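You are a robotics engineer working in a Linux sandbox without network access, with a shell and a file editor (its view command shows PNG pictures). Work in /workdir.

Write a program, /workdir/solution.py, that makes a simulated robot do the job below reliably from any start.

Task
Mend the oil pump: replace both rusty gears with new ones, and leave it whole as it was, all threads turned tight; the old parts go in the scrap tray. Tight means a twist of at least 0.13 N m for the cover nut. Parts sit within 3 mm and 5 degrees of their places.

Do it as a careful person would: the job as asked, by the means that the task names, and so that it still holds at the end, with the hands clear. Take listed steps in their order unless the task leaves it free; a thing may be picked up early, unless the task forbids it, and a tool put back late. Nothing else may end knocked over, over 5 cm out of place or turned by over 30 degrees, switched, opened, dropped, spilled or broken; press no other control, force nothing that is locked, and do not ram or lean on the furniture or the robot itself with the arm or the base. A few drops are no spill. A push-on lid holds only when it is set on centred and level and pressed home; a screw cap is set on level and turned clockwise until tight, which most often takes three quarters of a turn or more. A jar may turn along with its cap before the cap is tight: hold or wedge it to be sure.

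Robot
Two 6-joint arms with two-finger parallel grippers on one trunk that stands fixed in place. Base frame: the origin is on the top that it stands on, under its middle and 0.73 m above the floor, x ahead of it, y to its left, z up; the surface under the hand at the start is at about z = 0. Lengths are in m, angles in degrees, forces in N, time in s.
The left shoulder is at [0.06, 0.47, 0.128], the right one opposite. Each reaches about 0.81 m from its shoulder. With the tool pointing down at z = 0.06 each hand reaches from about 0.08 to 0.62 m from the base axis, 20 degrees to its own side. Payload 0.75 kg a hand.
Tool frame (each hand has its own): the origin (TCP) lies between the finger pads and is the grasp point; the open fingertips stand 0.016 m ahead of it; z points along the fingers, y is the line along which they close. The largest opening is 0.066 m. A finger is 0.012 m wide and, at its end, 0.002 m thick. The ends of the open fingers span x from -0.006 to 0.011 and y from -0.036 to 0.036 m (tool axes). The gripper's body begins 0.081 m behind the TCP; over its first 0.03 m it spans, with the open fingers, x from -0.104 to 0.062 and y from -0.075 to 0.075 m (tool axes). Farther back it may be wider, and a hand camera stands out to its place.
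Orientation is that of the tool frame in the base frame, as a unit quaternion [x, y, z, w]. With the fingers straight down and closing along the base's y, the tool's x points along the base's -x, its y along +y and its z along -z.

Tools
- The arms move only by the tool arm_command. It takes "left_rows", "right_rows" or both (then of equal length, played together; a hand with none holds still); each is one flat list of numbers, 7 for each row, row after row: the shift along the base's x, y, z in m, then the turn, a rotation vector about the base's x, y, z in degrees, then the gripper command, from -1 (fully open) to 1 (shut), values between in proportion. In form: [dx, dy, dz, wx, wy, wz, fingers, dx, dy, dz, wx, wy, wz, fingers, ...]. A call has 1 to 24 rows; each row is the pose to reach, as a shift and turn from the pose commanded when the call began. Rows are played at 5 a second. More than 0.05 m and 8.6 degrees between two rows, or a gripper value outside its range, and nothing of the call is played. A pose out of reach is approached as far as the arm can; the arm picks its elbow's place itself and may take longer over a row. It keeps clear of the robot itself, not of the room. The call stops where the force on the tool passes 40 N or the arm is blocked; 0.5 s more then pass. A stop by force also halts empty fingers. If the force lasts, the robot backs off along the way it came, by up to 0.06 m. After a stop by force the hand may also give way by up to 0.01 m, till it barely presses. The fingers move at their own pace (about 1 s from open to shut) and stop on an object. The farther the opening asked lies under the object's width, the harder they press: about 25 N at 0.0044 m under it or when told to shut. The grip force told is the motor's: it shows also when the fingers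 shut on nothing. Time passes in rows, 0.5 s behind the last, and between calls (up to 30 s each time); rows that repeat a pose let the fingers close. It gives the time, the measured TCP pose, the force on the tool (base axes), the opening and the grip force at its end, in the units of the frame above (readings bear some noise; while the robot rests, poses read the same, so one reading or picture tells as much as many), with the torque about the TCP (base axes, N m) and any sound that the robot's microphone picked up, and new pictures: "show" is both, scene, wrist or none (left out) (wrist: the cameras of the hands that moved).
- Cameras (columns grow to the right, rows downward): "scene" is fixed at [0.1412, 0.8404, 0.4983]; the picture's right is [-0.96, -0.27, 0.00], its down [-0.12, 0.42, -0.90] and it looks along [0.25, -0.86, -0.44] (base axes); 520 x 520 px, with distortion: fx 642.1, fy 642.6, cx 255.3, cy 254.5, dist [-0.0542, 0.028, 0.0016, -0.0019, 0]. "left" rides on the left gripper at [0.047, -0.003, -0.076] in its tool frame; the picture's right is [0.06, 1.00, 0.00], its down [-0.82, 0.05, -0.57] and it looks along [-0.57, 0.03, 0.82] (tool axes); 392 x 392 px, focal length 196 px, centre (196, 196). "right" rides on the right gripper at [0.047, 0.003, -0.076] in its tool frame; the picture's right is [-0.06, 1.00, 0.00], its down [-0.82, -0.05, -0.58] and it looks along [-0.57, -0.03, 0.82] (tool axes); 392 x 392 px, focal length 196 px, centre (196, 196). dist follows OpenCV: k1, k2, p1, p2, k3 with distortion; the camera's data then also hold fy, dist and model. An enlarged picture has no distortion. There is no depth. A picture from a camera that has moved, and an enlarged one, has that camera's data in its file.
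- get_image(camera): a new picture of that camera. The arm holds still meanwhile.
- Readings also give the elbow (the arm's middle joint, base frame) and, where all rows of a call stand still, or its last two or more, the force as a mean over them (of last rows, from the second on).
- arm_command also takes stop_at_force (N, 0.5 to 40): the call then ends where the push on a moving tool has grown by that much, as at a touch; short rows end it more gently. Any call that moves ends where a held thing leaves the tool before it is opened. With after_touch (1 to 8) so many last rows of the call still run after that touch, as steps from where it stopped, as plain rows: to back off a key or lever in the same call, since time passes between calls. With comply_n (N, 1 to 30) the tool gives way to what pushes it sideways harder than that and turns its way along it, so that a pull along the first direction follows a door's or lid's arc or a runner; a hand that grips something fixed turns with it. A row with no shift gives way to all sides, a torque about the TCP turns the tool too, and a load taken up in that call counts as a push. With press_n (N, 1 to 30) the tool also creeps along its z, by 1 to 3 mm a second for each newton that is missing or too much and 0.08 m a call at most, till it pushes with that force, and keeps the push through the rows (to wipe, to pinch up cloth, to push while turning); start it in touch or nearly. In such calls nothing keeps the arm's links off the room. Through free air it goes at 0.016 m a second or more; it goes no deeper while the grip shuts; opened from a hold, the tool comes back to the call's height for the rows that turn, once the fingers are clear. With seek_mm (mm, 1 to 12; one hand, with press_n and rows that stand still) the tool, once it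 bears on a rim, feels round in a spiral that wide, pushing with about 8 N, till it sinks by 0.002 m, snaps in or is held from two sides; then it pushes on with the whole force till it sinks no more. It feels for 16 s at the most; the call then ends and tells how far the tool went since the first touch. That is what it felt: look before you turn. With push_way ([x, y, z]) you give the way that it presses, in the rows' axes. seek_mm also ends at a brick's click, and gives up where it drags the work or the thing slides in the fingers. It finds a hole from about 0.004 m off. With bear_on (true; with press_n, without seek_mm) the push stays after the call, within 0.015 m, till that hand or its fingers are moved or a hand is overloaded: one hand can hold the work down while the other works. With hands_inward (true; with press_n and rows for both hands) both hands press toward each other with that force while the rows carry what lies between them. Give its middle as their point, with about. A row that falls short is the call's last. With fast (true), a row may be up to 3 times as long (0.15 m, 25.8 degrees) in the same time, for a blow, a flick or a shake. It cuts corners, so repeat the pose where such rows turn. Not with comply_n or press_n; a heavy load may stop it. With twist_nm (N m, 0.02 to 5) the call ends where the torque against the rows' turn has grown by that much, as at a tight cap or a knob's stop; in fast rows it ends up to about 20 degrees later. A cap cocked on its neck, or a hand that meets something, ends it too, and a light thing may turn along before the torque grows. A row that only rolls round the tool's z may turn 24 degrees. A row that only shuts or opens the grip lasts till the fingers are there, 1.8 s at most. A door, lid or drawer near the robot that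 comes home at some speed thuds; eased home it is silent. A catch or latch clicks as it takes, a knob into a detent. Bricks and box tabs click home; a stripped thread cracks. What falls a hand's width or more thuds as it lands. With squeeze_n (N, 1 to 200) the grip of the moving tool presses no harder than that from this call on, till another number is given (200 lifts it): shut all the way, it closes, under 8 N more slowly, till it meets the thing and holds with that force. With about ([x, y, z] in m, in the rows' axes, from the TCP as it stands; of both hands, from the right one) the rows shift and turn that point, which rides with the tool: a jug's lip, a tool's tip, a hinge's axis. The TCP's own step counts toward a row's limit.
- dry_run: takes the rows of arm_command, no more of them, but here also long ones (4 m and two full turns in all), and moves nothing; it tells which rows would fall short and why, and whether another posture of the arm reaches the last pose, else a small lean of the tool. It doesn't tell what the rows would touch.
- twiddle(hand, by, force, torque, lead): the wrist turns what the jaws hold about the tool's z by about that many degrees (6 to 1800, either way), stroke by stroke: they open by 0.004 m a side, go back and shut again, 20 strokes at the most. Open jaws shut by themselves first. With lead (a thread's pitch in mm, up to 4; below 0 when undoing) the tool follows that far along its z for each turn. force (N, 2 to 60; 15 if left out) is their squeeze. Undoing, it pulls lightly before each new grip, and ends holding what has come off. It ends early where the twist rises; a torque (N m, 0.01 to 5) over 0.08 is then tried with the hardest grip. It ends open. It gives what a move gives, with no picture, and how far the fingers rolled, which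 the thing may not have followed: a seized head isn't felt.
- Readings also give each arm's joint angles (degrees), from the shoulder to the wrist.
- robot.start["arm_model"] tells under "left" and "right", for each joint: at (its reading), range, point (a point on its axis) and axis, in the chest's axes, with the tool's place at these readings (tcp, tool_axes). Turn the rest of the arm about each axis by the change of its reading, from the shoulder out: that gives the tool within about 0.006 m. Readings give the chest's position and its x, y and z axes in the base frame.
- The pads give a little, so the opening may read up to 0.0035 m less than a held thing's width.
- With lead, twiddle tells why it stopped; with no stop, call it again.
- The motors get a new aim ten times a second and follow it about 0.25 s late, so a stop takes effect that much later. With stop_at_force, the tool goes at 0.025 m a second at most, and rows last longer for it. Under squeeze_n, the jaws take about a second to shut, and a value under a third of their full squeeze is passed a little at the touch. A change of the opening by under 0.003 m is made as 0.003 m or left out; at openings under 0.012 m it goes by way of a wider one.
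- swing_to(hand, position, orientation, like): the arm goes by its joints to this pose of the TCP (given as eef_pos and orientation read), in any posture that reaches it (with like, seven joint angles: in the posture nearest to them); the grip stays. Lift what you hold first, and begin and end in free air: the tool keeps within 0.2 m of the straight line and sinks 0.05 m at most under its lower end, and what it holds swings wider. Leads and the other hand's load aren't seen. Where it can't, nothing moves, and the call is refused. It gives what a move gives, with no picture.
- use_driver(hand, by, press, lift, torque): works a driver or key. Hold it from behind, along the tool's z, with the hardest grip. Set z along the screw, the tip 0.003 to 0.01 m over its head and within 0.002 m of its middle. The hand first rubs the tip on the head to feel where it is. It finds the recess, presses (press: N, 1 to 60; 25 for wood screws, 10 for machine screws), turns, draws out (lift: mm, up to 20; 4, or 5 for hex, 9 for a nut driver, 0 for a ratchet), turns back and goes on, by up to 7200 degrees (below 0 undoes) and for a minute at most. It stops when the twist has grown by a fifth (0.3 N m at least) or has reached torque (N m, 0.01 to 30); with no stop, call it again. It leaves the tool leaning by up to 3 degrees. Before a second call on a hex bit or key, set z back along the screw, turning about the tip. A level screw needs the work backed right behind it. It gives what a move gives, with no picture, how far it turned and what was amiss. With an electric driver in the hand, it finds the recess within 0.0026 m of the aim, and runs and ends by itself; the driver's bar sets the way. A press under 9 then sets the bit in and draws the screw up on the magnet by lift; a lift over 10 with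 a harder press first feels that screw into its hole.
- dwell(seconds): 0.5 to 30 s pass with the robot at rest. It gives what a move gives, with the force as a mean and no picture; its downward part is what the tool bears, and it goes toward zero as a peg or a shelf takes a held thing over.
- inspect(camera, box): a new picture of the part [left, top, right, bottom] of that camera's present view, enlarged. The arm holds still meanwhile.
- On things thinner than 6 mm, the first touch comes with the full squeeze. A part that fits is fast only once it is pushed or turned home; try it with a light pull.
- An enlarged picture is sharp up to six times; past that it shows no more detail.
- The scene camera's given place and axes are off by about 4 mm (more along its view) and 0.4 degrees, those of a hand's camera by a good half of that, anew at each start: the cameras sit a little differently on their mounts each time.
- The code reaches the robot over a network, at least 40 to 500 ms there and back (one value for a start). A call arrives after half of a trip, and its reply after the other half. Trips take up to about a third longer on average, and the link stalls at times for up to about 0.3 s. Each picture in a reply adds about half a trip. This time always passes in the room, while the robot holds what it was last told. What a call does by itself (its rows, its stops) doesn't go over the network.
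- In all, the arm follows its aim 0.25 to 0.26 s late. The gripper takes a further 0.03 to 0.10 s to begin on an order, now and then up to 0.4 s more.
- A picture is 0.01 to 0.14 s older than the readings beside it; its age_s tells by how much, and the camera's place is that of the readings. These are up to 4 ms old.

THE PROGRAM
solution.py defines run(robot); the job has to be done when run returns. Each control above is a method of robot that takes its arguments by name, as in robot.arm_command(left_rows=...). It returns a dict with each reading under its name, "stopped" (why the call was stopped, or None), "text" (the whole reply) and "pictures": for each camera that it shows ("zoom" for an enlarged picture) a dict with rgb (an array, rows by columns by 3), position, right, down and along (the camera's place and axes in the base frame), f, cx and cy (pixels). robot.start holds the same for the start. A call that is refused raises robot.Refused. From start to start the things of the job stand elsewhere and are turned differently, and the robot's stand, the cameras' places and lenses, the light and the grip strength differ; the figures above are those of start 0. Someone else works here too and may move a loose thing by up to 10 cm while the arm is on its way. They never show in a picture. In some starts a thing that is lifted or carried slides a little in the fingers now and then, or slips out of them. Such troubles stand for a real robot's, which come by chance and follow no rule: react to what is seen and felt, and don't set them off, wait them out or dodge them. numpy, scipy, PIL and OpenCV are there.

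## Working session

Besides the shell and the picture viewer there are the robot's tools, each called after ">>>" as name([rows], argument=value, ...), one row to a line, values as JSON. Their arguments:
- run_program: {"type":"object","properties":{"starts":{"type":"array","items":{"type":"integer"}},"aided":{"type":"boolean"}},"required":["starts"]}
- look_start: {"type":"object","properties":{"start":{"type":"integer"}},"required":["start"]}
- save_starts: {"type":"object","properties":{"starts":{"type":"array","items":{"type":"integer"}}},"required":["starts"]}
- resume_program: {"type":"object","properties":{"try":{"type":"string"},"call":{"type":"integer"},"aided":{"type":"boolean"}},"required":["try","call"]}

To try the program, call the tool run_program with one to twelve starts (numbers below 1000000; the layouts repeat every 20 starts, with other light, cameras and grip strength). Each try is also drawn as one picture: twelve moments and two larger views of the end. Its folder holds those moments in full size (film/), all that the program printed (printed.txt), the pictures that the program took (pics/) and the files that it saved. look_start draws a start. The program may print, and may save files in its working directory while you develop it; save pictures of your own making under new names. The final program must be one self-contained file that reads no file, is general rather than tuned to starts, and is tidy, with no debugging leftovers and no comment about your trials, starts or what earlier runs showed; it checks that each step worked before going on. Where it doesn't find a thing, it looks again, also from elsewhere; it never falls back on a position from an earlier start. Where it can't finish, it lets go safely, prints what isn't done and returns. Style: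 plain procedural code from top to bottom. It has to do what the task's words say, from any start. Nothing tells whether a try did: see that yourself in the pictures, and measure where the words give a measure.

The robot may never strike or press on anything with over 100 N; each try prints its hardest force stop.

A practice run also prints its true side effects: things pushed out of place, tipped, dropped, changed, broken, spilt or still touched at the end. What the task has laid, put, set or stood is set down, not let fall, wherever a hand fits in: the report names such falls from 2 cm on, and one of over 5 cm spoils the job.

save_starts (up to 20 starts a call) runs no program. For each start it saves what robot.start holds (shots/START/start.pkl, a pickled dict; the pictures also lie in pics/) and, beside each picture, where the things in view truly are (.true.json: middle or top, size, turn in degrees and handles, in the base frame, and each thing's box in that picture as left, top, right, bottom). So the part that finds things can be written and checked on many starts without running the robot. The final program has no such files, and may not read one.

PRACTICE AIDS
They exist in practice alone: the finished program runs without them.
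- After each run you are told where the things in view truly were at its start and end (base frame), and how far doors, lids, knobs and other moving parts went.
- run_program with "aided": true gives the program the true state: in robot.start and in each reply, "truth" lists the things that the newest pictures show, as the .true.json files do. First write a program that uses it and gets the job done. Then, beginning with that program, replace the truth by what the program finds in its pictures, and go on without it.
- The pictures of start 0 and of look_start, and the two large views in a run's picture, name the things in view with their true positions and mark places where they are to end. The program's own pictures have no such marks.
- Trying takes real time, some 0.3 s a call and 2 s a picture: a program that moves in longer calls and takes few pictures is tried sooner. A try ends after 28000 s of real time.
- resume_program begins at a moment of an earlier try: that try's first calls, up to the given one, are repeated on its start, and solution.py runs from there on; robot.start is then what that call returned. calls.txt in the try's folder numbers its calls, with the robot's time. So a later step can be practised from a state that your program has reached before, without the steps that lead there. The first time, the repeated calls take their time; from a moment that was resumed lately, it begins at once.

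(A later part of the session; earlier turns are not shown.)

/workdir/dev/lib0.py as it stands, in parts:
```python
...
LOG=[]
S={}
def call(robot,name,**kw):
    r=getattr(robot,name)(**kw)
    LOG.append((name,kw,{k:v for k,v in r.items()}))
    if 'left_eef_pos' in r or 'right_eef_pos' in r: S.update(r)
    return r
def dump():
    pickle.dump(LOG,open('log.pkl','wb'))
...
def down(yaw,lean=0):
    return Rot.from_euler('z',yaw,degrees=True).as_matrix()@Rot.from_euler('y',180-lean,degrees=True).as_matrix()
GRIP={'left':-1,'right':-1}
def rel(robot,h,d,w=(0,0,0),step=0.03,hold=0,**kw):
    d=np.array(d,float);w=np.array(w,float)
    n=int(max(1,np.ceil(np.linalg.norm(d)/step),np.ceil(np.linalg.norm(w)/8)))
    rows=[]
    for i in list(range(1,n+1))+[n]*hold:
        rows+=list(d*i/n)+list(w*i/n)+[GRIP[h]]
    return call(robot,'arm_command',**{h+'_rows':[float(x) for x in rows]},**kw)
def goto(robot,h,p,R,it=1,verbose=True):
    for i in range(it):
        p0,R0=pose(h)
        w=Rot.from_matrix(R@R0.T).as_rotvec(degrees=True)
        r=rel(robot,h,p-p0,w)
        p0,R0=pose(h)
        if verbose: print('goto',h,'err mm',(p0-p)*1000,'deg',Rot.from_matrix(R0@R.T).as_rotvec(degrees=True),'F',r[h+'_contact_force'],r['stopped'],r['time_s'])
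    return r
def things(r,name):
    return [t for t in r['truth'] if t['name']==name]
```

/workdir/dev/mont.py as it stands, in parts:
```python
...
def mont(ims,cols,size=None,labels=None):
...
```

View /workdir/tmp/a.png

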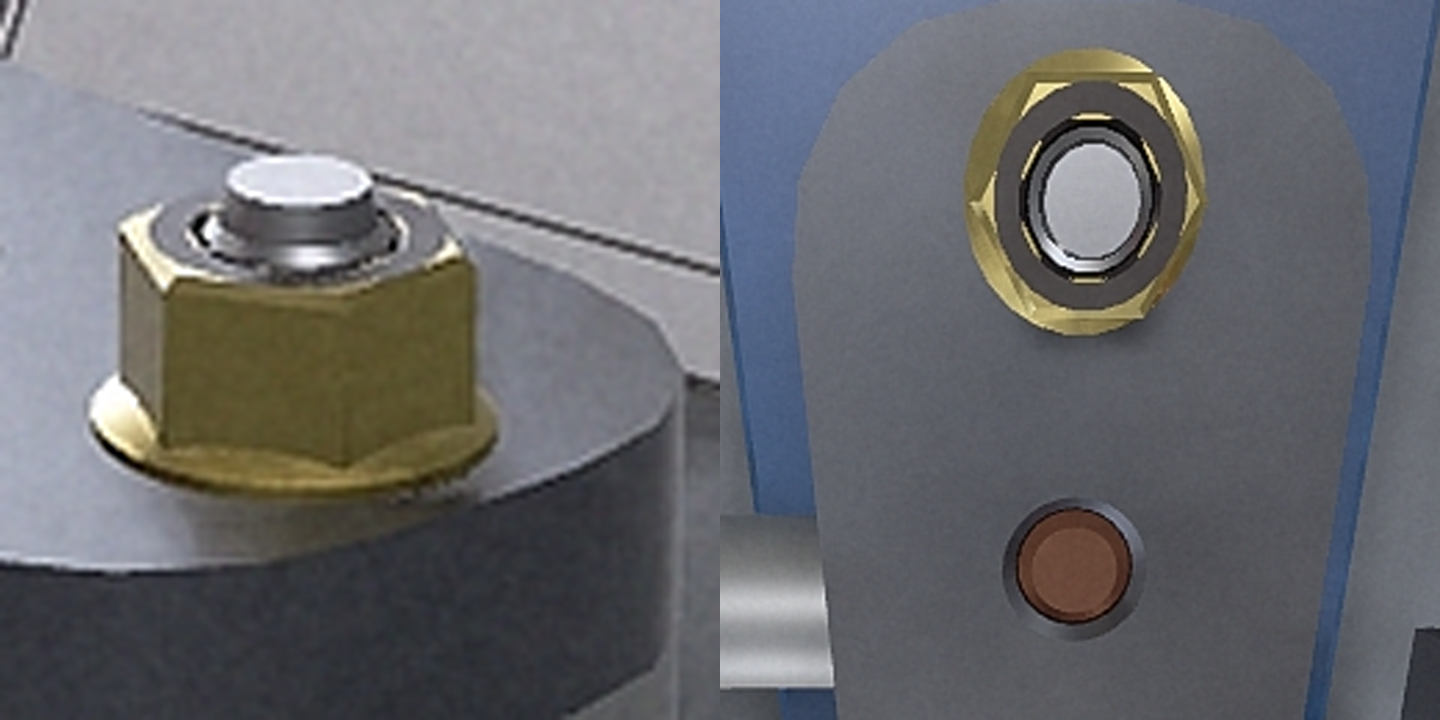

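```bash
cd /workdir; cat > dev/vis0.py <<'EOF'
import numpy as np, cv2, pickle
from scipy.spatial.transform import Rotation as Rot
np.set_printoptions(precision=4, suppress=True, linewidth=200)

def frame(p=(0,0,0), w=(0,0,0)):
    T=np.eye(4); T[:3,:3]=Rot.from_rotvec(w,degrees=True).as_matrix(); T[:3,3]=p
    return T
inv=np.linalg.inv
def apply(T,P): return np.asarray(P,float)@T[:3,:3].T+T[:3,3]
def turn_of(T): return Rot.from_matrix(T[:3,:3]).as_rotvec(degrees=True)
def view_of(pic):
    T=np.eye(4); T[:3,:3]=Rot.from_matrix(np.c_[pic['right'],pic['down'],pic['along']]).as_matrix(); T[:3,3]=pic['position']
    img=cv2.GaussianBlur(pic['rgb'].astype(np.float32),(0,0),0.6)
    return dict(T=T,img=img,rgb=pic['rgb'],f=pic['f'],c=np.array([pic['cx'],pic['cy']])-0.5)
def project(v,X):
    return X[...,:2]/np.maximum(X[...,2:],1e-3)*v['f']+v['c']
def sample(img,uv):
    uv=uv.astype(np.float32)
    return cv2.remap(img,uv[...,0],uv[...,1],cv2.INTER_LINEAR,borderMode=cv2.BORDER_REPLICATE)

def circle(x,y,z,r,n=24):
    a=(np.arange(n)+.5)*2*np.pi/n
    return np.c_[x+r*np.cos(a),y+r*np.sin(a),np.full(n,z),-np.sin(a),np.cos(a),np.zeros(n)]
def line(a,b,n):
    a=np.array(a,float);b=np.array(b,float);t=(np.arange(n)[:,None]+.5)/n
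    return np.c_[a+(b-a)*t,np.tile((b-a)/np.linalg.norm(b-a),(n,1))]
def loop(poly,z,ns):
    ns=np.broadcast_to(ns,len(poly))
    return np.vstack([line([*a,z],[*b,z],n) for a,b,n in zip(poly,np.roll(poly,-1,0),ns)])
def rounded(a,b,r,k):
    pts=[]
    for q,(sx,sy) in enumerate([(1,1),(-1,1),(-1,-1),(1,-1)]):
        t=np.radians(90*q+np.linspace(0,90,k+1))
        pts.append(np.c_[sx*(a-r)+r*np.cos(t),sy*(b-r)+r*np.sin(t)])
    return np.vstack(pts)
def ngon(x,y,r,n=12,a0=0):
    a=np.radians(a0)+np.arange(n)*2*np.pi/n
    return np.c_[x+r*np.cos(a),y+r*np.sin(a)]
def prism(poly,z0,z1,T=np.eye(4)):
    d=np.roll(poly,-1,0)-poly; n=np.c_[d[:,1],-d[:,0]]; n/=np.linalg.norm(n,axis=1)[:,None]
    H=np.vstack([np.c_[n,np.zeros(len(n)),-(n*poly).sum(1)],[0,0,1,-z1],[0,0,-1,z0]])
    return H@inv(T)
def hidden(P,eye,solids,slack=0.0004):
    out=np.zeros(len(P),bool)
    for H in solids:
        a=P@H[:,:3].T+H[:,3]+slack; b=H[:,:3]@eye+H[:,3]+slack
        with np.errstate(divide='ignore',invalid='ignore'): t=a/(a-b)
        lo=np.where((a>0)&(b<=0),t,0).max(1); hi=np.where((a<=0)&(b>0),t,1).min(1)
        out|=(hi>lo)&~((a>0)&(b>0)).any(1)
    return out
def facing(E,eye):
    return (np.c_[E[:,4],-E[:,3]]*(eye[:2]-E[:,:2])).sum(1)>0

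def candidates(v,E,Tco,reach,kind):
    X=apply(Tco,E[:,:3]); uv=project(v,X)
    t=project(v,X+1e-4*E[:,3:6]@Tco[:3,:3].T)-uv; t/=np.linalg.norm(t,axis=1)[:,None]+1e-12
    n=np.c_[t[:,1],-t[:,0]]
    s=np.arange(-reach-1,reach+1.01,0.5)
    g=uv[:,None]+s[None,:,None]*n[:,None]
    prof=sum(sample(v['img'],g+k*t[:,None]) for k in(-1.5,-.5,.5,1.5))/4
    d=prof[:,2:]-prof[:,:-2]; m=(prof[:,2:]+prof[:,:-2]).mean(2)/2+25
    lum=d.mean(2); chroma=np.linalg.norm(d-lum[...,None],axis=2)
    e=np.hypot(lum,1.5*chroma)/m
    blue=(prof[...,2]-prof[...,0])/(prof[...,2]+prof[...,0]+20)
    eb=2.0*np.abs(blue[:,2:]-blue[:,:-2])
    e=np.where(kind[:,None]==1,eb,e)
    a,b,c=e[:,:-2],e[:,1:-1],e[:,2:]
    pk=np.where((b>a)&(b>=c)&(b>0.02),b,0)
    off=s[2:-2]+0.25*(a-c)/np.minimum(a-2*b+c,-1e-9)
    idx=np.argsort(-pk,axis=1)[:,:5]
    st=np.take_along_axis(pk,idx,1); off=np.take_along_axis(np.where(pk>0,off,0),idx,1)
    w=st**2/(st**2+0.06**2)*np.sqrt(st/(st[:,:1]+1e-9))
    inside=(uv>2).all(1)&(uv<np.array(v['img'].shape[1::-1])-3).all(1)&(X[:,2]>0.02)
    return n,(n*uv).sum(1)[:,None]+off,w*inside[:,None],inside
def match(d,cand,w,sigma):
    r=cand-d[:,None]; k=w*np.exp(-.5*(r/sigma)**2); tot=k.sum(1)
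    return (k*r).sum(1)/(tot+1e-12), tot/(tot+0.15)
def fit_pose(v,model,Tco,sigmas=(4,2.5,1.5,1,0.7)):
    for sg in sigmas:
        E=model(inv(Tco)[:3,3]); E=E[E[:,7]>0]
        n,cand,w,inside=candidates(v,E,Tco,int(3*sg+1),E[:,6])
        for it in range(4):
            X=apply(Tco,E[:,:3]); r,wt=match((n*project(v,X)).sum(1),cand,w,sg)
            g=np.c_[n,-(n*X[:,:2]).sum(1)/X[:,2]]*v['f']/X[:,2:]
            g=g@Tco[:3,:3]
            J=np.c_[g,np.cross(E[:,:3],g)*np.pi/180]
            A=J.T@(J*wt[:,None])+np.diag([1e4]*3+[.02]*3)*sg**2
            x=np.linalg.solve(A,J.T@(wt*r)); Tco=Tco@frame(x[:3],x[3:])
    return Tco,wt.sum()/max(1,inside.sum()),np.sqrt((wt*r*r).sum()/wt.sum())
def tag(E,kind=0,ok=True):
    return np.c_[E,np.full(len(E),kind),np.broadcast_to(ok,len(E))]
def draw(v,E,Tco,k=2,img=None,col=(0,255,0)):
    im=cv2.resize(v['rgb'][...,::-1].copy(),None,fx=k,fy=k,interpolation=cv2.INTER_CUBIC) if img is None else img
    E=E[E[:,7]>0]; uv=(project(v,apply(Tco,E[:,:3]))+.5)*k-.5
    for p,e in zip(uv,E):
        if np.abs(p).max()<5000: cv2.circle(im,tuple(np.round(p*16).astype(int)),12,(0,0,255) if e[6]==1 else col,-1,cv2.LINE_AA,4)
    return im
def coarse(v,model,Tco,span=24,step=2):
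    E=model(inv(Tco)[:3,3]); E=E[(E[:,7]>0)&(E[:,6]==1)]
    im=cv2.GaussianBlur(v['img'],(0,0),1.5*v['f']/195); blue=(im[...,2]-im[...,0])/(im[...,2]+im[...,0]+20)
    G=np.dstack([cv2.Sobel(blue,cv2.CV_32F,1,0),cv2.Sobel(blue,cv2.CV_32F,0,1)])
    best=(-1,None); k=v['f']/195
    sh=np.stack(np.meshgrid(*[np.arange(-span,span+1,step)*k]*2),-1).reshape(-1,2)
    for dz in (-.012,-.006,0,.006,.012):
      for yaw in (-4,-2,0,2,4):
        T=Tco@frame((0,0,dz),(0,0,yaw)); X=apply(T,E[:,:3]); uv=project(v,X)
        t=project(v,X+1e-4*E[:,3:6]@T[:3,:3].T)-uv; t/=np.linalg.norm(t,axis=1)[:,None]; n=np.c_[t[:,1],-t[:,0]]
        g=cv2.remap(G,*(uv[None]+sh[:,None]).astype(np.float32).transpose(2,0,1).copy(),cv2.INTER_LINEAR)
        sc=np.abs((g*n).sum(2)).mean(1); i=sc.argmax()
        if sc[i]>best[0]:
            c=uv.mean(0); a=np.r_[(c-v['c'])/v['f'],1]; b=np.r_[(c+sh[i]-v['c'])/v['f'],1]
            w=np.cross(a,b)/np.linalg.norm(a)/np.linalg.norm(b)
            best=(sc[i],frame(w=np.degrees(w))@T)
    return best[1]
def bundle(views,Ts,model,par,free,sigmas=(2,1.5,1,.7,.7),verbose=True):
    """joint fit of the poses and the named model parameters"""
    for sg in sigmas:
        data=[]
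        for i,(v,T) in enumerate(zip(views,Ts)):
            eye=inv(T)[:3,3]; E=model(eye,par,i); m=E[:,7]>0
            dE=[(model(eye,{**par,k:par[k]+1e-5},i)[m,:3]-E[m,:3])/1e-5 for k in free]
            E=E[m]; data.append((E,np.array(dE))+candidates(v,E,T,int(3*sg+1),E[:,6]))
        dp=np.zeros(len(free)); nf=len(free)
        for it in range(4):
            A=np.zeros((nf+6*len(views),)*2); b=np.zeros(len(A)); tot=[]
            for i,(v,(E,dE,n,cand,w,inside)) in enumerate(zip(views,data)):
                P=E[:,:3]+np.tensordot(dp,dE,1); X=apply(Ts[i],P); r,wt=match((n*project(v,X)).sum(1),cand,w,sg)
                g=(np.c_[n,-(n*X[:,:2]).sum(1)/X[:,2]]*v['f']/X[:,2:])@Ts[i][:3,:3]
                J=np.c_[(dE*g).sum(2).T,g,np.cross(P,g)*np.pi/180]; ix=np.r_[:nf,nf+6*i:nf+6*i+6]
                A[np.ix_(ix,ix)]+=J.T@(J*wt[:,None]); b[ix]+=J.T@(wt*r); tot.append((wt.sum()/inside.sum(),np.sqrt((wt*r*r).sum()/wt.sum())))
            A+=np.diag([1e6]*nf+([1e4]*3+[.02]*3)*len(views)); x=np.linalg.solve(A,b); dp+=x[:nf]
            for i in range(len(views)): Ts[i]=Ts[i]@frame(x[nf+6*i:nf+6*i+3],x[nf+6*i+3:nf+6*i+6])
        for k,d in zip(free,dp): par[k]+=d
    if verbose:
        sd=np.sqrt(np.diag(inv(A)))[:nf]*.3
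        print(np.array(tot).T.round(2)); print(', '.join(f'{k}={par[k]*1000:.2f}±{s*1000:.2f}' for k,s in zip(free,sd)))
def pics_of(run):
    L=pickle.load(open(f'/workdir/runs/{run}/log.pkl','rb')); out=[]
    for i,(name,kw,r) in enumerate(L):
        for c,p in r.get('pictures',{}).items(): out.append((i,kw.get('camera',c),p))
    return L,out
EOF
cat > dev/f1.py <<'EOF'
import sys; sys.path.insert(0,'dev')
from vis0 import *; from mont import mont
par=dict(pa=.09,pb=.045,pz=.006,pz0=0.,bx=.081,by=.036,wr=.0065,wz=.007,a=.063,b=.027,r=.022,top=.066,mid=.052,hr=.0078,sr=.0047,g=.0153,s=.049,str=.0036,stz=.081,fl=.0105,flz=.067,rr=.0082,nz=.077,sz=.066)
def model(eye,p,i=0):
    plate=np.array([[p['pa'],p['pb']],[-p['pa'],p['pb']],[-p['pa'],-p['pb']],[p['pa'],-p['pb']]])
    body=rounded(p['a'],p['b'],p['r'],5); nb=([2]*5+[20]+[2]*5+[2])*2
    parts=[]
    E=loop(plate,p['pz0'],[40,20,40,20]); parts.append(tag(E,1,facing(E,eye)))
    E=loop(plate,p['pz'],[40,20,40,20]); parts.append(tag(E,1,~facing(E,eye)))
    for sx in(1,-1):
        for sy in (1,-1): parts.append(tag(circle(sx*p['bx'],sy*p['by'],p['wz'],p['wr'],16),1))
        parts+= [tag(circle(sx*p['g'],0,p['top'],p['hr'])),tag(circle(sx*p['g'],0,p['sz'],p['sr'],16)),tag(circle(sx*p['s'],0,p['stz'],p['str'],16)),
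                 tag(circle(sx*p['s'],0,p['flz'],p['fl'])),tag(circle(sx*p['s'],0,p['nz'],p['rr']))]
    parts.append(tag(loop(body,p['top'],nb)))
    E=loop(body,p['mid'],nb); parts.append(tag(E,0,facing(E,eye)))
    E=loop(body,p['pz'],nb); parts.append(tag(E,1,facing(E,eye)))
    E=np.vstack(parts)
    sol=[prism(body,0,p['top'])]+[prism(ngon(sx*p['s'],0,.0095),.06,.077) for sx in(1,-1)]+[prism(ngon(sx*p['bx'],sy*p['by'],.005),0,.012) for sx in(1,-1) for sy in(1,-1)]
    E[:,7]*=~hidden(E[:,:3],eye,sol)
    return E
if __name__=='__main__':
    L,pics=pics_of('003_start3'); L2=[p for p in pics if p[1]=='right'][1:15]
    To=frame((.274,-.036,0),(0,0,-98))
    views=[view_of(p) for i,c,p in L2]; Ts=[]
    for v in views:
        m=lambda e:model(e,par)
        T=coarse(v,m,inv(v['T'])@To); T,q,rms=fit_pose(v,m,T); Ts.append(T)
    bundle(views,Ts,model,par,[k for k in par if k not in('a','top')])
    for v,T in zip(views,Ts):
        D=To@inv(T); print((D[:3,3]-v['T'][:3,3])*1000,turn_of(D@inv(v['T'])).round(2))
    cv2.imwrite('tmp/a.png',mont([draw(views[i],model(inv(Ts[i])[:3,3],par),Ts[i]) for i in (1,5,11,13)],2))
EOF
python3 dev/f1.py
```

```text
[[0.78 0.77 0.67 0.31 0.78 0.78 0.81 0.81 0.82 0.81 0.76 0.78 0.77 0.76]
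 [0.28 0.33 0.34 0.51 0.26 0.26 0.28 0.26 0.3  0.34 0.28 0.28 0.28 0.35]]
pa=92.25±0.04, pb=48.12±0.02, pz=5.16±0.10, pz0=0.36±0.28, bx=82.28±0.04, by=38.16±0.02, wr=7.26±0.01, wz=7.48±0.09, b=27.09±0.01, r=20.02±0.04, mid=52.75±0.10, hr=6.14±0.01, sr=6.08±0.30, g=15.20±0.01, s=48.89±0.01, str=3.88±0.01, stz=80.89±0.03, fl=10.82±0.01, flz=67.48±0.04, rr=7.82±0.01, nz=77.87±0.03, sz=65.25±0.30
[ 5.6155 -7.0646 -1.0332] [-1.55  0.45  3.32]
[ 5.3879 -6.5908 -1.036 ] [-1.69  0.39  3.28]
[ 5.7381 -7.609  -0.785 ] [-1.54  0.5   3.41]
[ 9.6224  9.9834 13.5786] [-4.23  1.59  3.16]
[ 7.1488 -4.4465  0.2168] [-1.64  0.33  3.27]
[ 7.4049 -4.4714  0.2656] [-1.65  0.39  3.27]
[ 7.8428 -2.539   0.6572] [-1.58  0.46  3.33]
[ 7.8968 -2.3341  0.6166] [-1.65  0.47  3.31]
[ 7.8186 -2.8474  0.6333] [-1.56  0.5   3.42]
[ 7.731  -2.8809  0.5652] [-1.53  0.47  3.37]
[ 5.6328 -0.168  -0.2413] [-1.65  0.4   3.4 ]
[ 5.811  -0.0045 -0.3197] [-1.72  0.46  3.36]
[ 2.9052  0.2062 -1.1999] [-1.64  0.36  3.34]
[ 3.0489  0.4192 -1.15  ] [-1.74  0.38  3.31]
```

View /workdir/tmp/a.png

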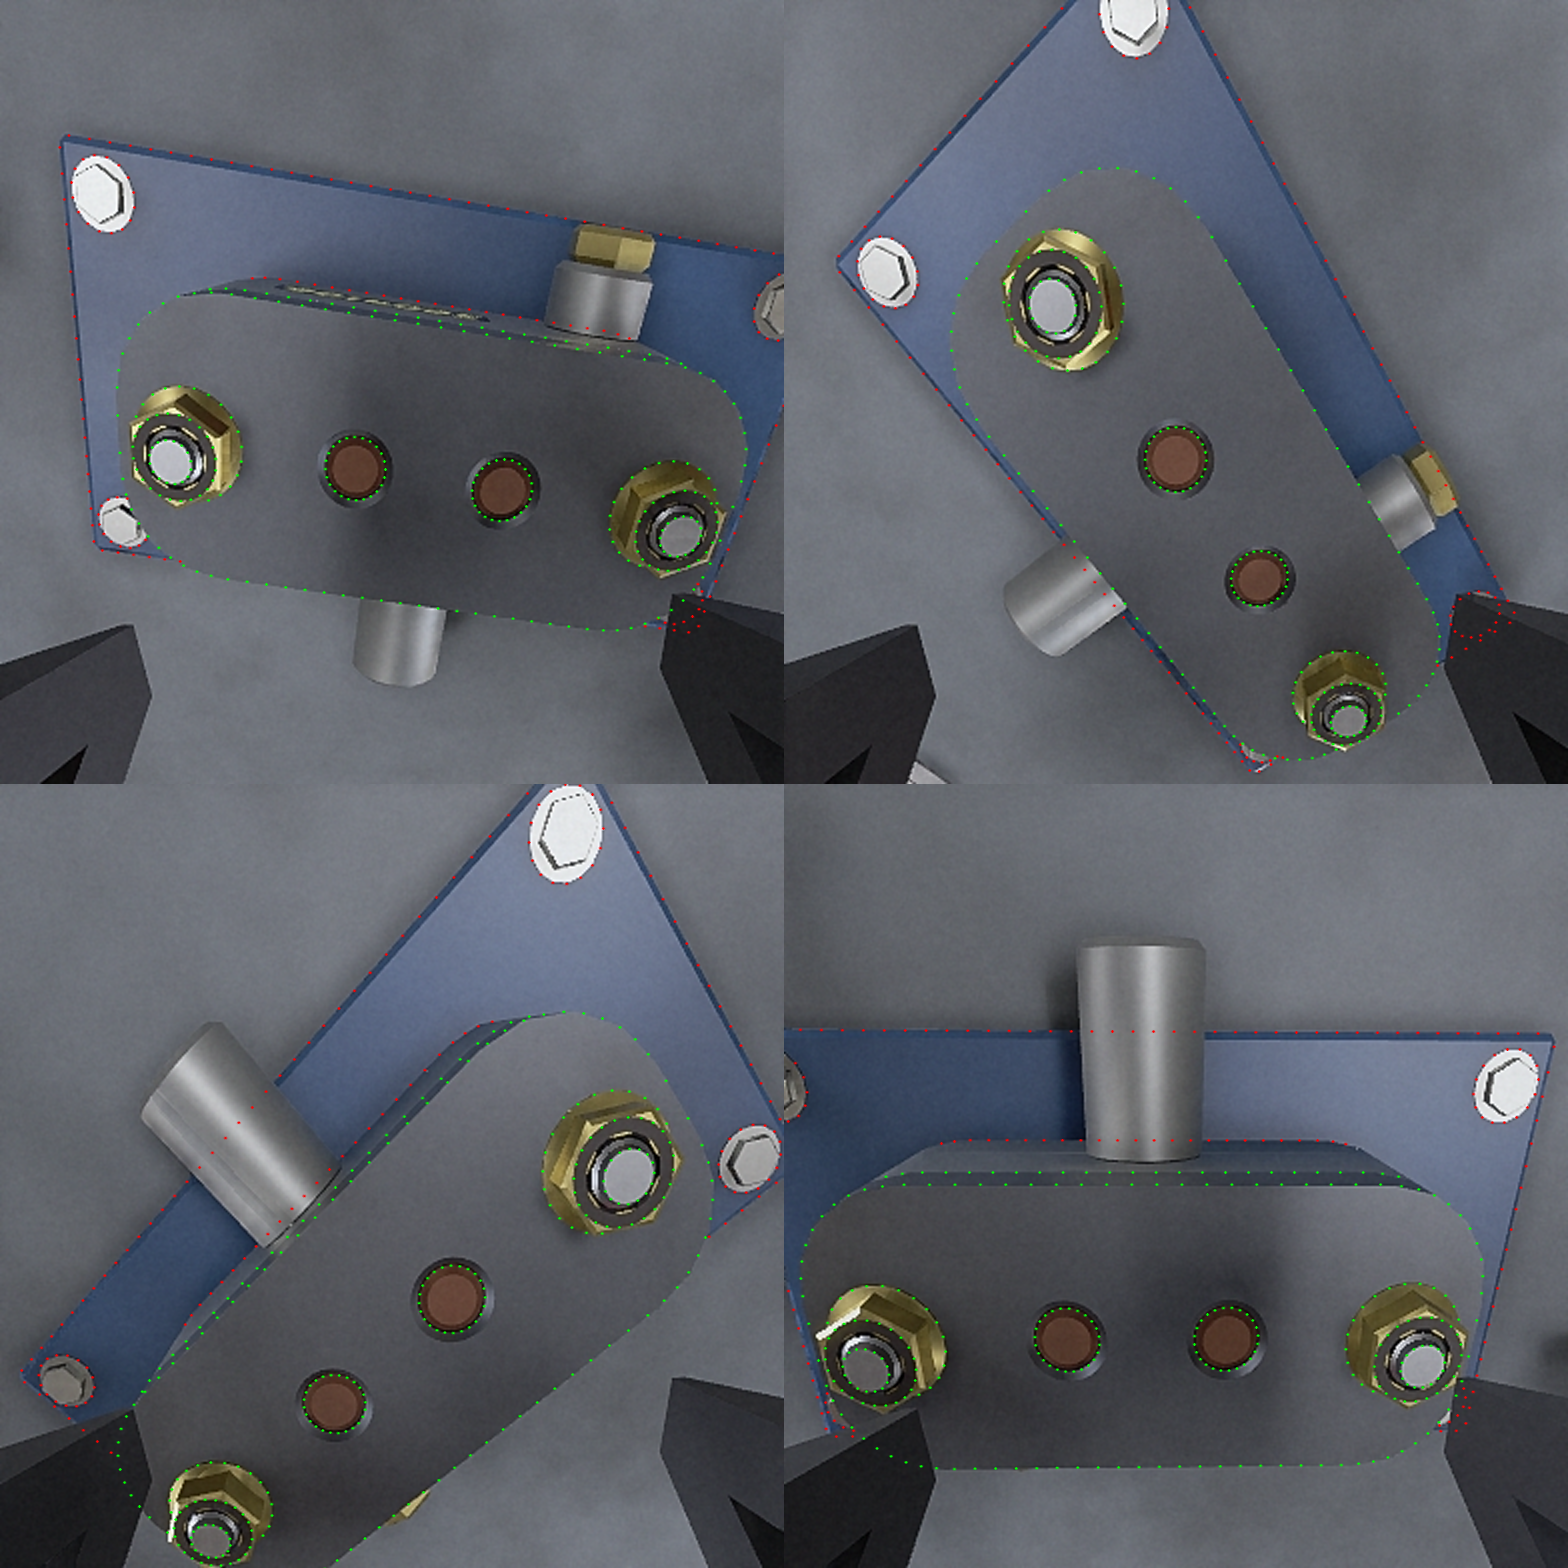

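```bash
cd /workdir; cat > dev/e2.py <<'EOF'
def run(robot):
    S.update(robot.start); LOG.append(('start',{},robot.start))
    c=things(robot.start,'pump cover')[0]; c0=np.array(c['centre']); c0[2]=0
    goto(robot,'left',np.array([0.25,0.3,0.24]),down(0),verbose=False)
    for h,sg in (('right',1),('left',-1)):
        for yaw in (-30,30,90,150):
            goto(robot,h,c0+[0,0,0.15],down(sg*yaw),it=1,verbose=False)
            call(robot,'inspect',camera=h,box=[68,0,324,256])
        goto(robot,h,np.array([0.12,-0.22*sg,0.13]),down(sg*100,-25),it=1,verbose=False)
        for g in [-1,-0.5,0,0.5,1]:
            GRIP[h]=g
            r=rel(robot,h,[0,0,0],hold=4)
            call(robot,'inspect',camera=h,box=[0,0,392,392])
            if g in(-1,0): call(robot,'inspect',camera=h,box=[98,98,294,294])
        GRIP[h]=-1
        goto(robot,h,np.array([0.25,-0.3*sg,0.24]),down(0),verbose=False)
    dump()
EOF
cat dev/lib0.py dev/e2.py > solution.py
```

```text
(no output)
```

>>> run_program(starts=[14,15], aided=true)

```text
start 14: the program ran to its end; ended at 54 s after 45 calls; force stops 0; side effects: none; picture: runs/004_start14/film.png
truly, at the start (base frame, m): bright gear middle [0.135, -0.278, 0.027], turned -115.0 degrees; bright gear middle [0.144, -0.13, 0.027], turned 23.0 degrees; pump cover middle [0.226, 0.024, 0.059], turned -93.0 degrees; cover nut middle [0.228, 0.073, 0.072], turned -93.0 degrees; cover nut middle [0.224, -0.025, 0.072], turned -93.0 degrees; w scrap top [0.258, 0.293, 0.004], turned -93.0 degrees; leaflet middle [0.464, -0.089, 0.133], turned -102.0 degrees; gear board middle [0.235, -0.226, 0.01], turned -93.0 degrees; scrap tray middle [0.258, 0.293, 0.018], turned -93.0 degrees
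truly, at the end (base frame, m): bright gear middle [0.135, -0.278, 0.027], turned -115.0 degrees; bright gear middle [0.144, -0.13, 0.027], turned 23.0 degrees; pump cover middle [0.226, 0.024, 0.059], turned -93.0 degrees; cover nut middle [0.228, 0.073, 0.072], turned -93.0 degrees; cover nut middle [0.224, -0.025, 0.072], turned -93.0 degrees; w scrap top [0.258, 0.293, 0.004], turned -93.0 degrees; scrap tray middle [0.258, 0.293, 0.018], turned -93.0 degrees; gear board middle [0.235, -0.226, 0.01], turned -93.0 degrees; leaflet middle [0.464, -0.089, 0.133], turned -102.0 degrees

start 15: the program ran to its end; ended at 59 s after 45 calls; force stops 0; side effects: none; picture: runs/004_start15/film.png
truly, at the start (base frame, m): bright gear middle [0.184, -0.249, 0.027], turned 123.0 degrees; bright gear middle [0.239, -0.342, 0.027], turned 0.0 degrees; pump cover middle [0.255, 0.03, 0.059], turned -84.0 degrees; cover nut middle [0.249, 0.079, 0.072], turned -84.0 degrees; cover nut middle [0.26, -0.018, 0.072], turned -84.0 degrees; rusty gear middle [0.253, 0.046, 0.039], turned -84.0 degrees; rusty gear middle [0.257, 0.015, 0.039], turned -66.0 degrees; w scrap top [0.244, 0.301, 0.004], turned -84.0 degrees; gear board middle [0.303, -0.216, 0.01], turned -84.0 degrees; leaflet middle [0.529, 0.011, 0.133], turned -79.0 degrees; scrap tray middle [0.244, 0.301, 0.018], turned -84.0 degrees
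truly, at the end (base frame, m): bright gear middle [0.184, -0.249, 0.027], turned 123.0 degrees; bright gear middle [0.239, -0.342, 0.027], turned 0.0 degrees; pump cover middle [0.255, 0.03, 0.059], turned -84.0 degrees; cover nut middle [0.249, 0.079, 0.072], turned -84.0 degrees; cover nut middle [0.26, -0.018, 0.072], turned -84.0 degrees; rusty gear middle [0.253, 0.046, 0.039], turned -84.0 degrees; rusty gear middle [0.257, 0.015, 0.039], turned -66.0 degrees; w scrap top [0.244, 0.301, 0.004], turned -84.0 degrees; scrap tray middle [0.244, 0.301, 0.018], turned -84.0 degrees; gear board middle [0.303, -0.216, 0.01], turned -84.0 degrees; leaflet middle [0.529, 0.011, 0.133], turned -79.0 degrees
```

```bash
cd /workdir; ls runs; ls runs/004*/pics/*.png | wc -l; python3 -c "
import cv2,glob,numpy as np,sys
sys.path.insert(0,'dev');from mont import mont
fs=sorted(glob.glob('runs/004*/pics/*zoom.png'))
ims=[cv2.imread(fs[i]) for i in (4,5,7,8,15,16)]
ims=[(255*(im/255.)**0.55).astype(np.uint8) for im in ims]
cv2.imwrite('tmp/a.png',mont(ims[:4],2,784))"
```

```text
002_start3
003_start3
004_start14
004_start15
50
```

View /workdir/tmp/a.png

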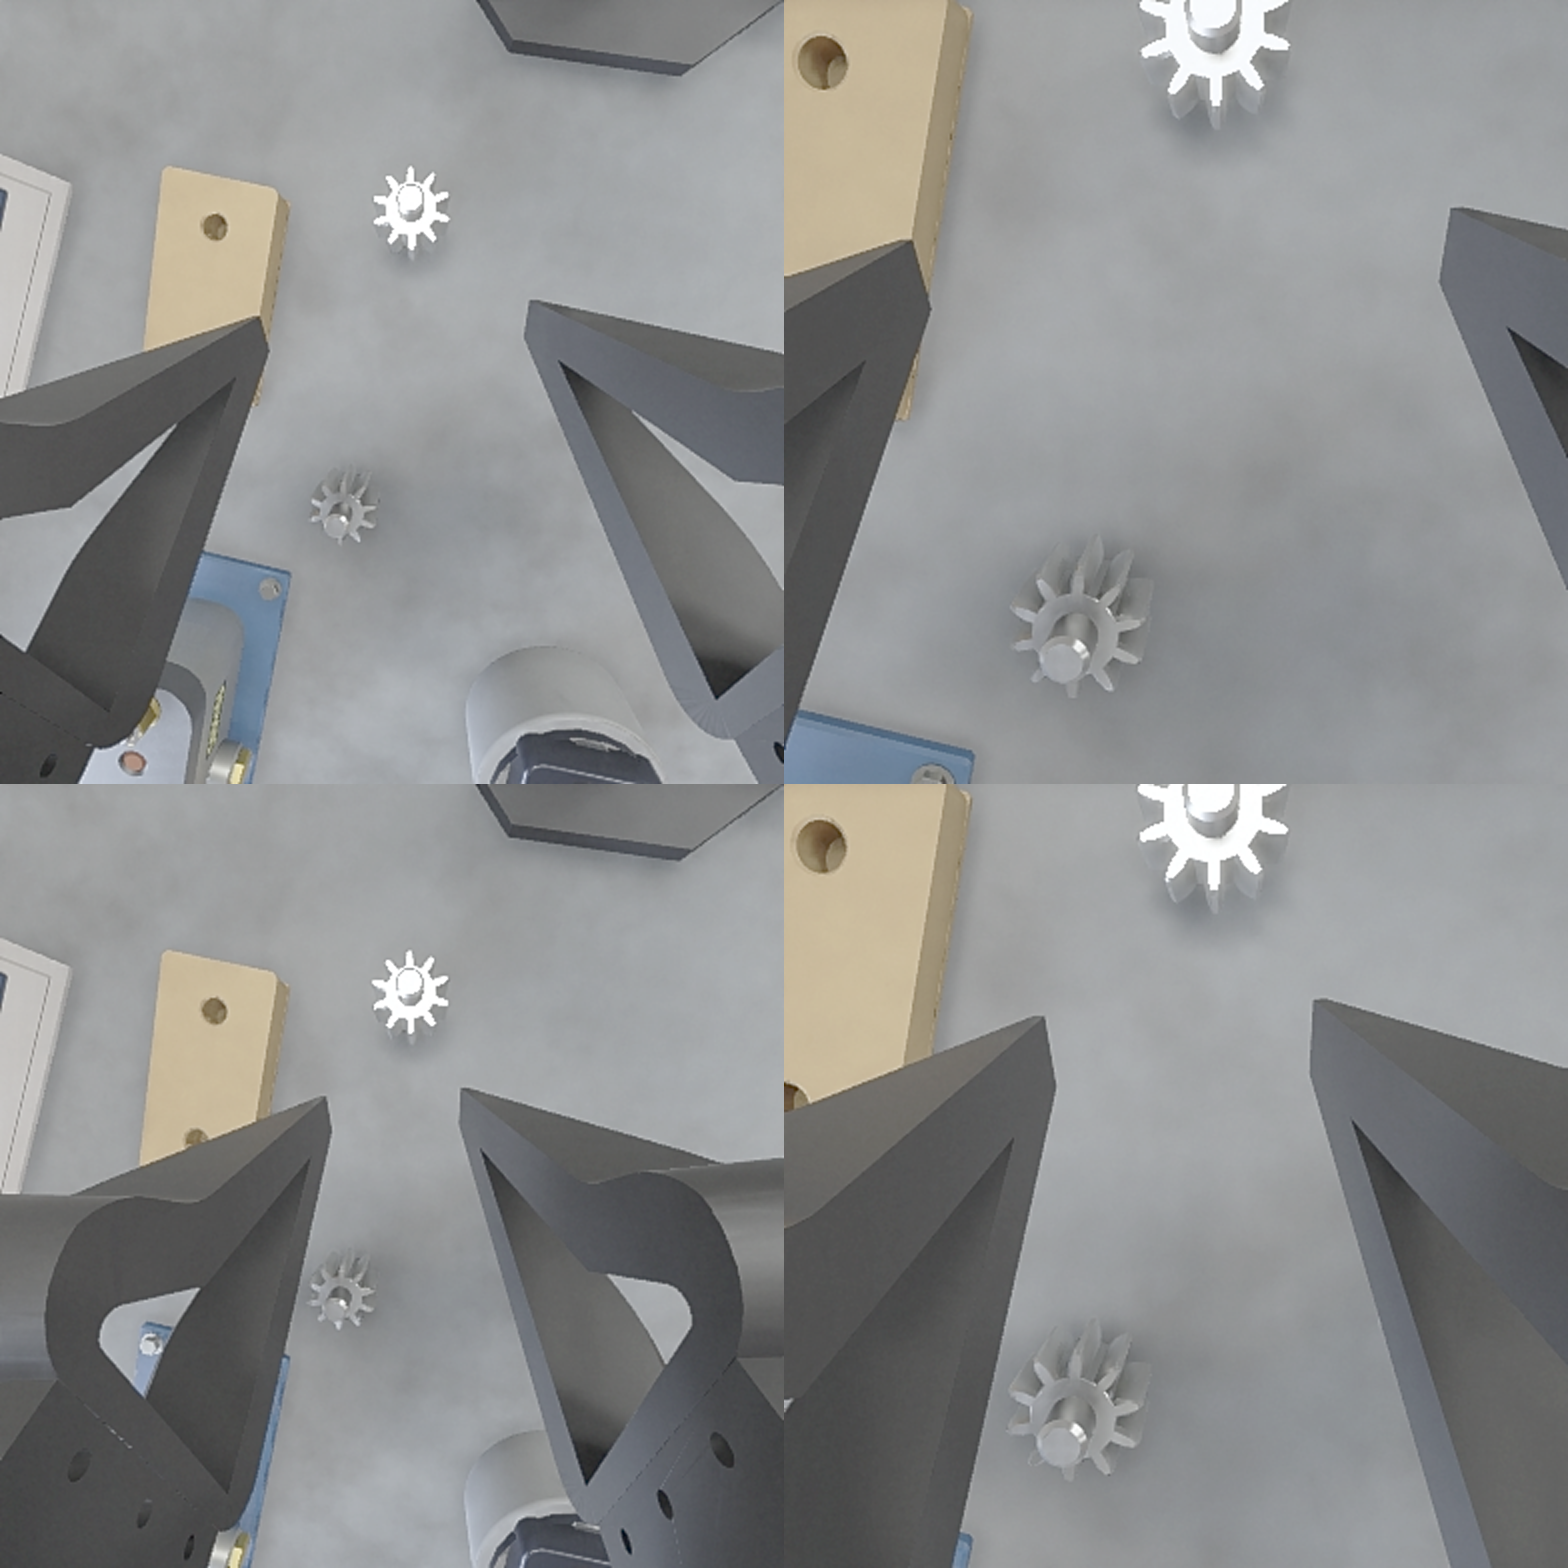

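```bash
cd /workdir; cat > dev/f2.py <<'EOF'
import sys; sys.path.insert(0,'dev')
from vis0 import *; from mont import mont; import f1
from scipy.optimize import least_squares
par=f1.par; par.update(pa=.09225,pb=.04812,pz=.0052,bx=.08228,by=.03816,wr=.00726,wz=.0075,r=.02,mid=.05275,hr=.00614,sr=.0047,g=.0152,s=.0489,str=.00388,stz=.0809,fl=.0108,flz=.0675,rr=.0078,nz=.0779)
def tool(r,h):
    T=np.eye(4);T[:3,:3]=Rot.from_quat(r[h+'_orientation']).as_matrix();T[:3,3]=r[h+'_eef_pos'];return T
# nominal mounts
NOM={}
for h in('left','right'):
    Ms=[]
    for s in range(20):
        d=pickle.load(open(f'shots/{s}/start.pkl','rb')); Ms.append(inv(tool(d,h))@view_of(d['pictures'][h])['T'])
    Ms=np.array(Ms); M=np.eye(4);M[:3,:3]=Rot.from_matrix(Ms[:,:3,:3]).mean().as_matrix();M[:3,3]=Ms[:,:3,3].mean(0);NOM[h]=M
    if __name__=='__main__': print(h,M[:3,3]*1000,Ms[:,:3,3].std(0)*1000,turn_of(M),np.std([turn_of(m@inv(M)) for m in Ms],0), set(k for k in d['pictures'][h]))
if __name__=='__main__':
  out={}
  for run,To in (('004_start14',frame((.226,.024,0),(0,0,-93))),('004_start15',frame((.2547,.0305,0),(0,0,-84)))):
    L,pics=pics_of(run); pics=pics[3:]
    for h in('right','left'):
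        views=[view_of(p) for i,c,p in pics if c==h][:4]; Ts=[]
        for v in views:
            m=lambda e:f1.model(e,par)
            T=coarse(v,m,inv(v['T'])@To,span=30); T,q,rms=fit_pose(v,m,T); Ts.append(T)
            D=To@inv(T); print(run,h,round(q,2),(D[:3,3]-v['T'][:3,3])*1000,turn_of(D@inv(v['T'])).round(2))
        def res(x):
            r=[]
            for v,T in zip(views,Ts):
                Tt=v['T']@inv(NOM[h]); A=Tt.copy(); A[:3,:3]=Rot.from_rotvec(x[3:6],degrees=True).as_matrix()@Tt[:3,:3]; A[:3,3]+=x[:3]/1000
                E=inv(A@frame((x[6]/1000,x[7]/1000,0),(x[8],x[9],0))@NOM[h])@To@inv(T)
                E=NOM[h]@E@inv(NOM[h])
                r+=list(E[:3,3]*1000)+list(turn_of(E)*2)
            return r
        s=least_squares(res,np.zeros(10)); print('   tool err',s.x[:6].round(2),'mount',s.x[6:].round(2),'rms',np.sqrt(np.mean(s.fun**2)).round(2)); out[run,h]=s.x[6:]
  pickle.dump(out,open('tmp/roll.pkl','wb'))
EOF
python3 dev/f2.py
```

```text
left [ 45.8768  -2.8808 -75.5877] [0.1802 0.1426 0.1484] [-28.0592 -26.4363  83.6021] [0.0577 0.0671 0.0694] {'f', 'along', 'down', 'cx', 'cy', 'rgb', 'right', 'position', 'age_s'}
right [ 47.1048   2.3119 -74.7676] [0.1348 0.1698 0.1457] [-26.864  -28.568   90.2281] [0.0632 0.0685 0.0817] {'f', 'along', 'down', 'cx', 'cy', 'rgb', 'right', 'position', 'age_s'}
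004_start14 right 0.78 [-0.881   1.1668 -4.0224] [-0.78 -1.45  0.91]
004_start14 right 0.78 [-0.5999  2.1068 -3.5251] [-0.91 -1.54  0.86]
004_start14 right 0.81 [-1.2156  3.3285 -2.1273] [-0.91 -1.78  0.9 ]
004_start14 right 0.77 [-2.3001  3.3013 -1.3595] [-0.73 -1.9   0.93]
   tool err [ 0.5   1.23 -2.79 -0.74 -1.66  0.9 ] mount [-0.86  0.01  0.11  0.18] rms 0.08
004_start14 left 0.78 [ 0.1012 -5.9467 -3.4622] [ 1.27 -3.01  0.01]
004_start14 left 0.75 [-1.2501 -5.9283 -2.92  ] [ 1.52 -2.86  0.08]
004_start14 left 0.79 [-1.9509 -4.6513  0.13  ] [ 1.77 -2.99  0.13]
004_start14 left 0.73 [-0.9695 -3.8428  2.0149] [ 1.89 -3.2   0.06]
   tool err [ 3.64 -2.81 -0.97  1.57 -3.13  0.07] mount [ 0.47 -1.46  0.19  0.22] rms 0.1
004_start15 right 0.73 [-1.8722  2.1577  4.0213] [2.39 2.29 0.12]
004_start15 right 0.74 [-3.0963  2.0072  2.1219] [2.31 2.18 0.2 ]
004_start15 right 0.77 [-4.5043  0.5737 -0.1122] [2.3  1.9  0.17]
004_start15 right 0.74 [-3.6601 -0.8871 -0.6061] [2.51 1.81 0.24]
   tool err [-5.35  3.76  1.61  2.48  2.06  0.18] mount [0.15 1.7  0.15 0.18] rms 0.12
004_start15 left 0.75 [ 4.5654  1.341  -4.3979] [1.09 0.6  1.47]
004_start15 left 0.74 [ 2.4777 -0.3111 -3.687 ] [1.3  0.53 1.5 ]
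004_start15 left 0.76 [ 0.1868  0.1313 -3.1528] [1.44 0.3  1.47]
004_start15 left 0.72 [-0.1528  2.6763 -3.8741] [1.24 0.2  1.47]
   tool err [ 1.54  3.52 -4.33  1.18  0.38  1.48] mount [-1.32 -0.57 -0.05  0.22] rms 0.07
```

```bash
cd /workdir; cat > dev/f3.py <<'EOF'
import sys; sys.path.insert(0,'dev')
from f2 import *
for run in('004_start14','004_start15'):
    L,pics=pics_of(run)
    for i,c,p in pics[1:]:
        if c=='scene': continue
        r=L[max(i-1,0)][2]
        if c+'_eef_pos' not in r: continue
        M=inv(tool(r,c))@view_of(p)['T']
        if i<12 or 22<i<34: print(run,i,c,(M[:3,3]*1000).round(1),turn_of(M@inv(NOM[c])).round(2),r[c+'_grip_width'],r[c+'_joint angles'])
EOF
python3 dev/f3.py
```

```text
004_start14 0 right [ 46.8   2.4 -74.7] [0.04 0.07 0.04] 0.0659 [50.9, 10.8, 0.0, 73.1, 0.0, 97.0, 50.6]
004_start14 0 left [ 46.2  -2.7 -75.7] [ 0.05 -0.   -0.03] 0.0659 [51.0, 10.8, 0.0, 73.0, 0.0, 97.0, 50.8]
004_start14 3 right [ 47.4   2.8 -74.6] [ 0.05 -0.06 -0.03] 0.0659 [71.7, 34.3, 0.0, 54.3, -0.6, 91.7, 101.4]
004_start14 5 right [ 47.    2.2 -74.8] [-0.01  0.02 -0.06] 0.0659 [71.3, 35.9, 0.0, 51.7, 0.6, 92.7, 41.5]
004_start14 7 right [ 47.2   2.  -74.8] [-0.06  0.02  0.  ] 0.0659 [71.1, 36.2, 0.0, 50.9, 0.8, 93.9, -18.5]
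004_start14 9 right [ 47.4   2.7 -74.9] [-0.18 -0.01  0.01] 0.0659 [71.1, 36.2, 0.0, 51.7, 1.0, 93.1, -79.3]
004_start14 25 left [ 45.9  -3.6 -75.5] [0.11 0.07 0.01] 0.0659 [70.0, 23.2, 0.0, 73.2, -0.9, 84.0, 100.0]
004_start14 27 left [ 45.8  -3.1 -75.7] [-0.02  0.08  0.09] 0.0659 [69.4, 24.9, 0.0, 69.9, 0.8, 85.8, 39.7]
004_start14 29 left [ 45.9  -3.1 -75.3] [-0.03 -0.1  -0.02] 0.0659 [69.2, 25.0, 0.0, 69.9, 1.1, 85.8, -21.0]
004_start14 31 left [ 46.   -3.  -75.3] [ 0.05 -0.06  0.15] 0.0659 [69.1, 25.0, 0.0, 70.5, 0.8, 85.2, -81.0]
004_start15 0 right [ 47.1   2.3 -74.7] [ 0.13 -0.05 -0.04] 0.0661 [51.1, 11.7, 0.0, 71.8, 0.0, 97.4, 50.8]
004_start15 0 left [ 45.9  -2.8 -75.6] [ 0.11 -0.02  0.05] 0.0661 [52.8, 22.8, 0.0, 51.3, 0.0, 106.8, 52.4]
004_start15 3 right [ 47.1   3.  -74.2] [ 0.14 -0.13  0.13] 0.0661 [68.9, 38.7, 0.0, 46.9, -0.6, 94.5, 98.5]
004_start15 5 right [ 47.3   2.5 -74.7] [ 0.03  0.   -0.03] 0.0661 [68.5, 41.2, 0.0, 42.0, 0.6, 97.3, 39.0]
004_start15 7 right [ 47.    2.3 -74.8] [ 0.07  0.11 -0.08] 0.0661 [68.5, 41.3, 0.0, 42.2, 0.8, 97.3, -21.2]
004_start15 9 right [ 47.1   2.3 -74.6] [-0.06  0.16  0.01] 0.0661 [68.3, 41.2, 0.0, 43.1, 0.9, 96.9, -81.6]
004_start15 25 left [ 45.8  -3.5 -75.5] [ 0.15 -0.03  0.07] 0.0661 [66.3, 24.6, 0.0, 71.1, -0.6, 84.3, 96.2]
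004_start15 27 left [ 45.8  -2.7 -75.5] [-0.01 -0.11  0.2 ] 0.0661 [65.9, 25.7, 0.0, 68.5, 0.7, 86.5, 36.1]
004_start15 29 left [ 45.9  -2.6 -75.4] [-0.09 -0.09  0.11] 0.0661 [65.7, 25.8, 0.0, 68.5, 1.0, 86.3, -24.1]
004_start15 31 left [ 46.3  -3.2 -75.7] [-0.02  0.05  0.08] 0.0661 [65.7, 26.1, 0.0, 68.4, 0.9, 86.2, -84.8]
```

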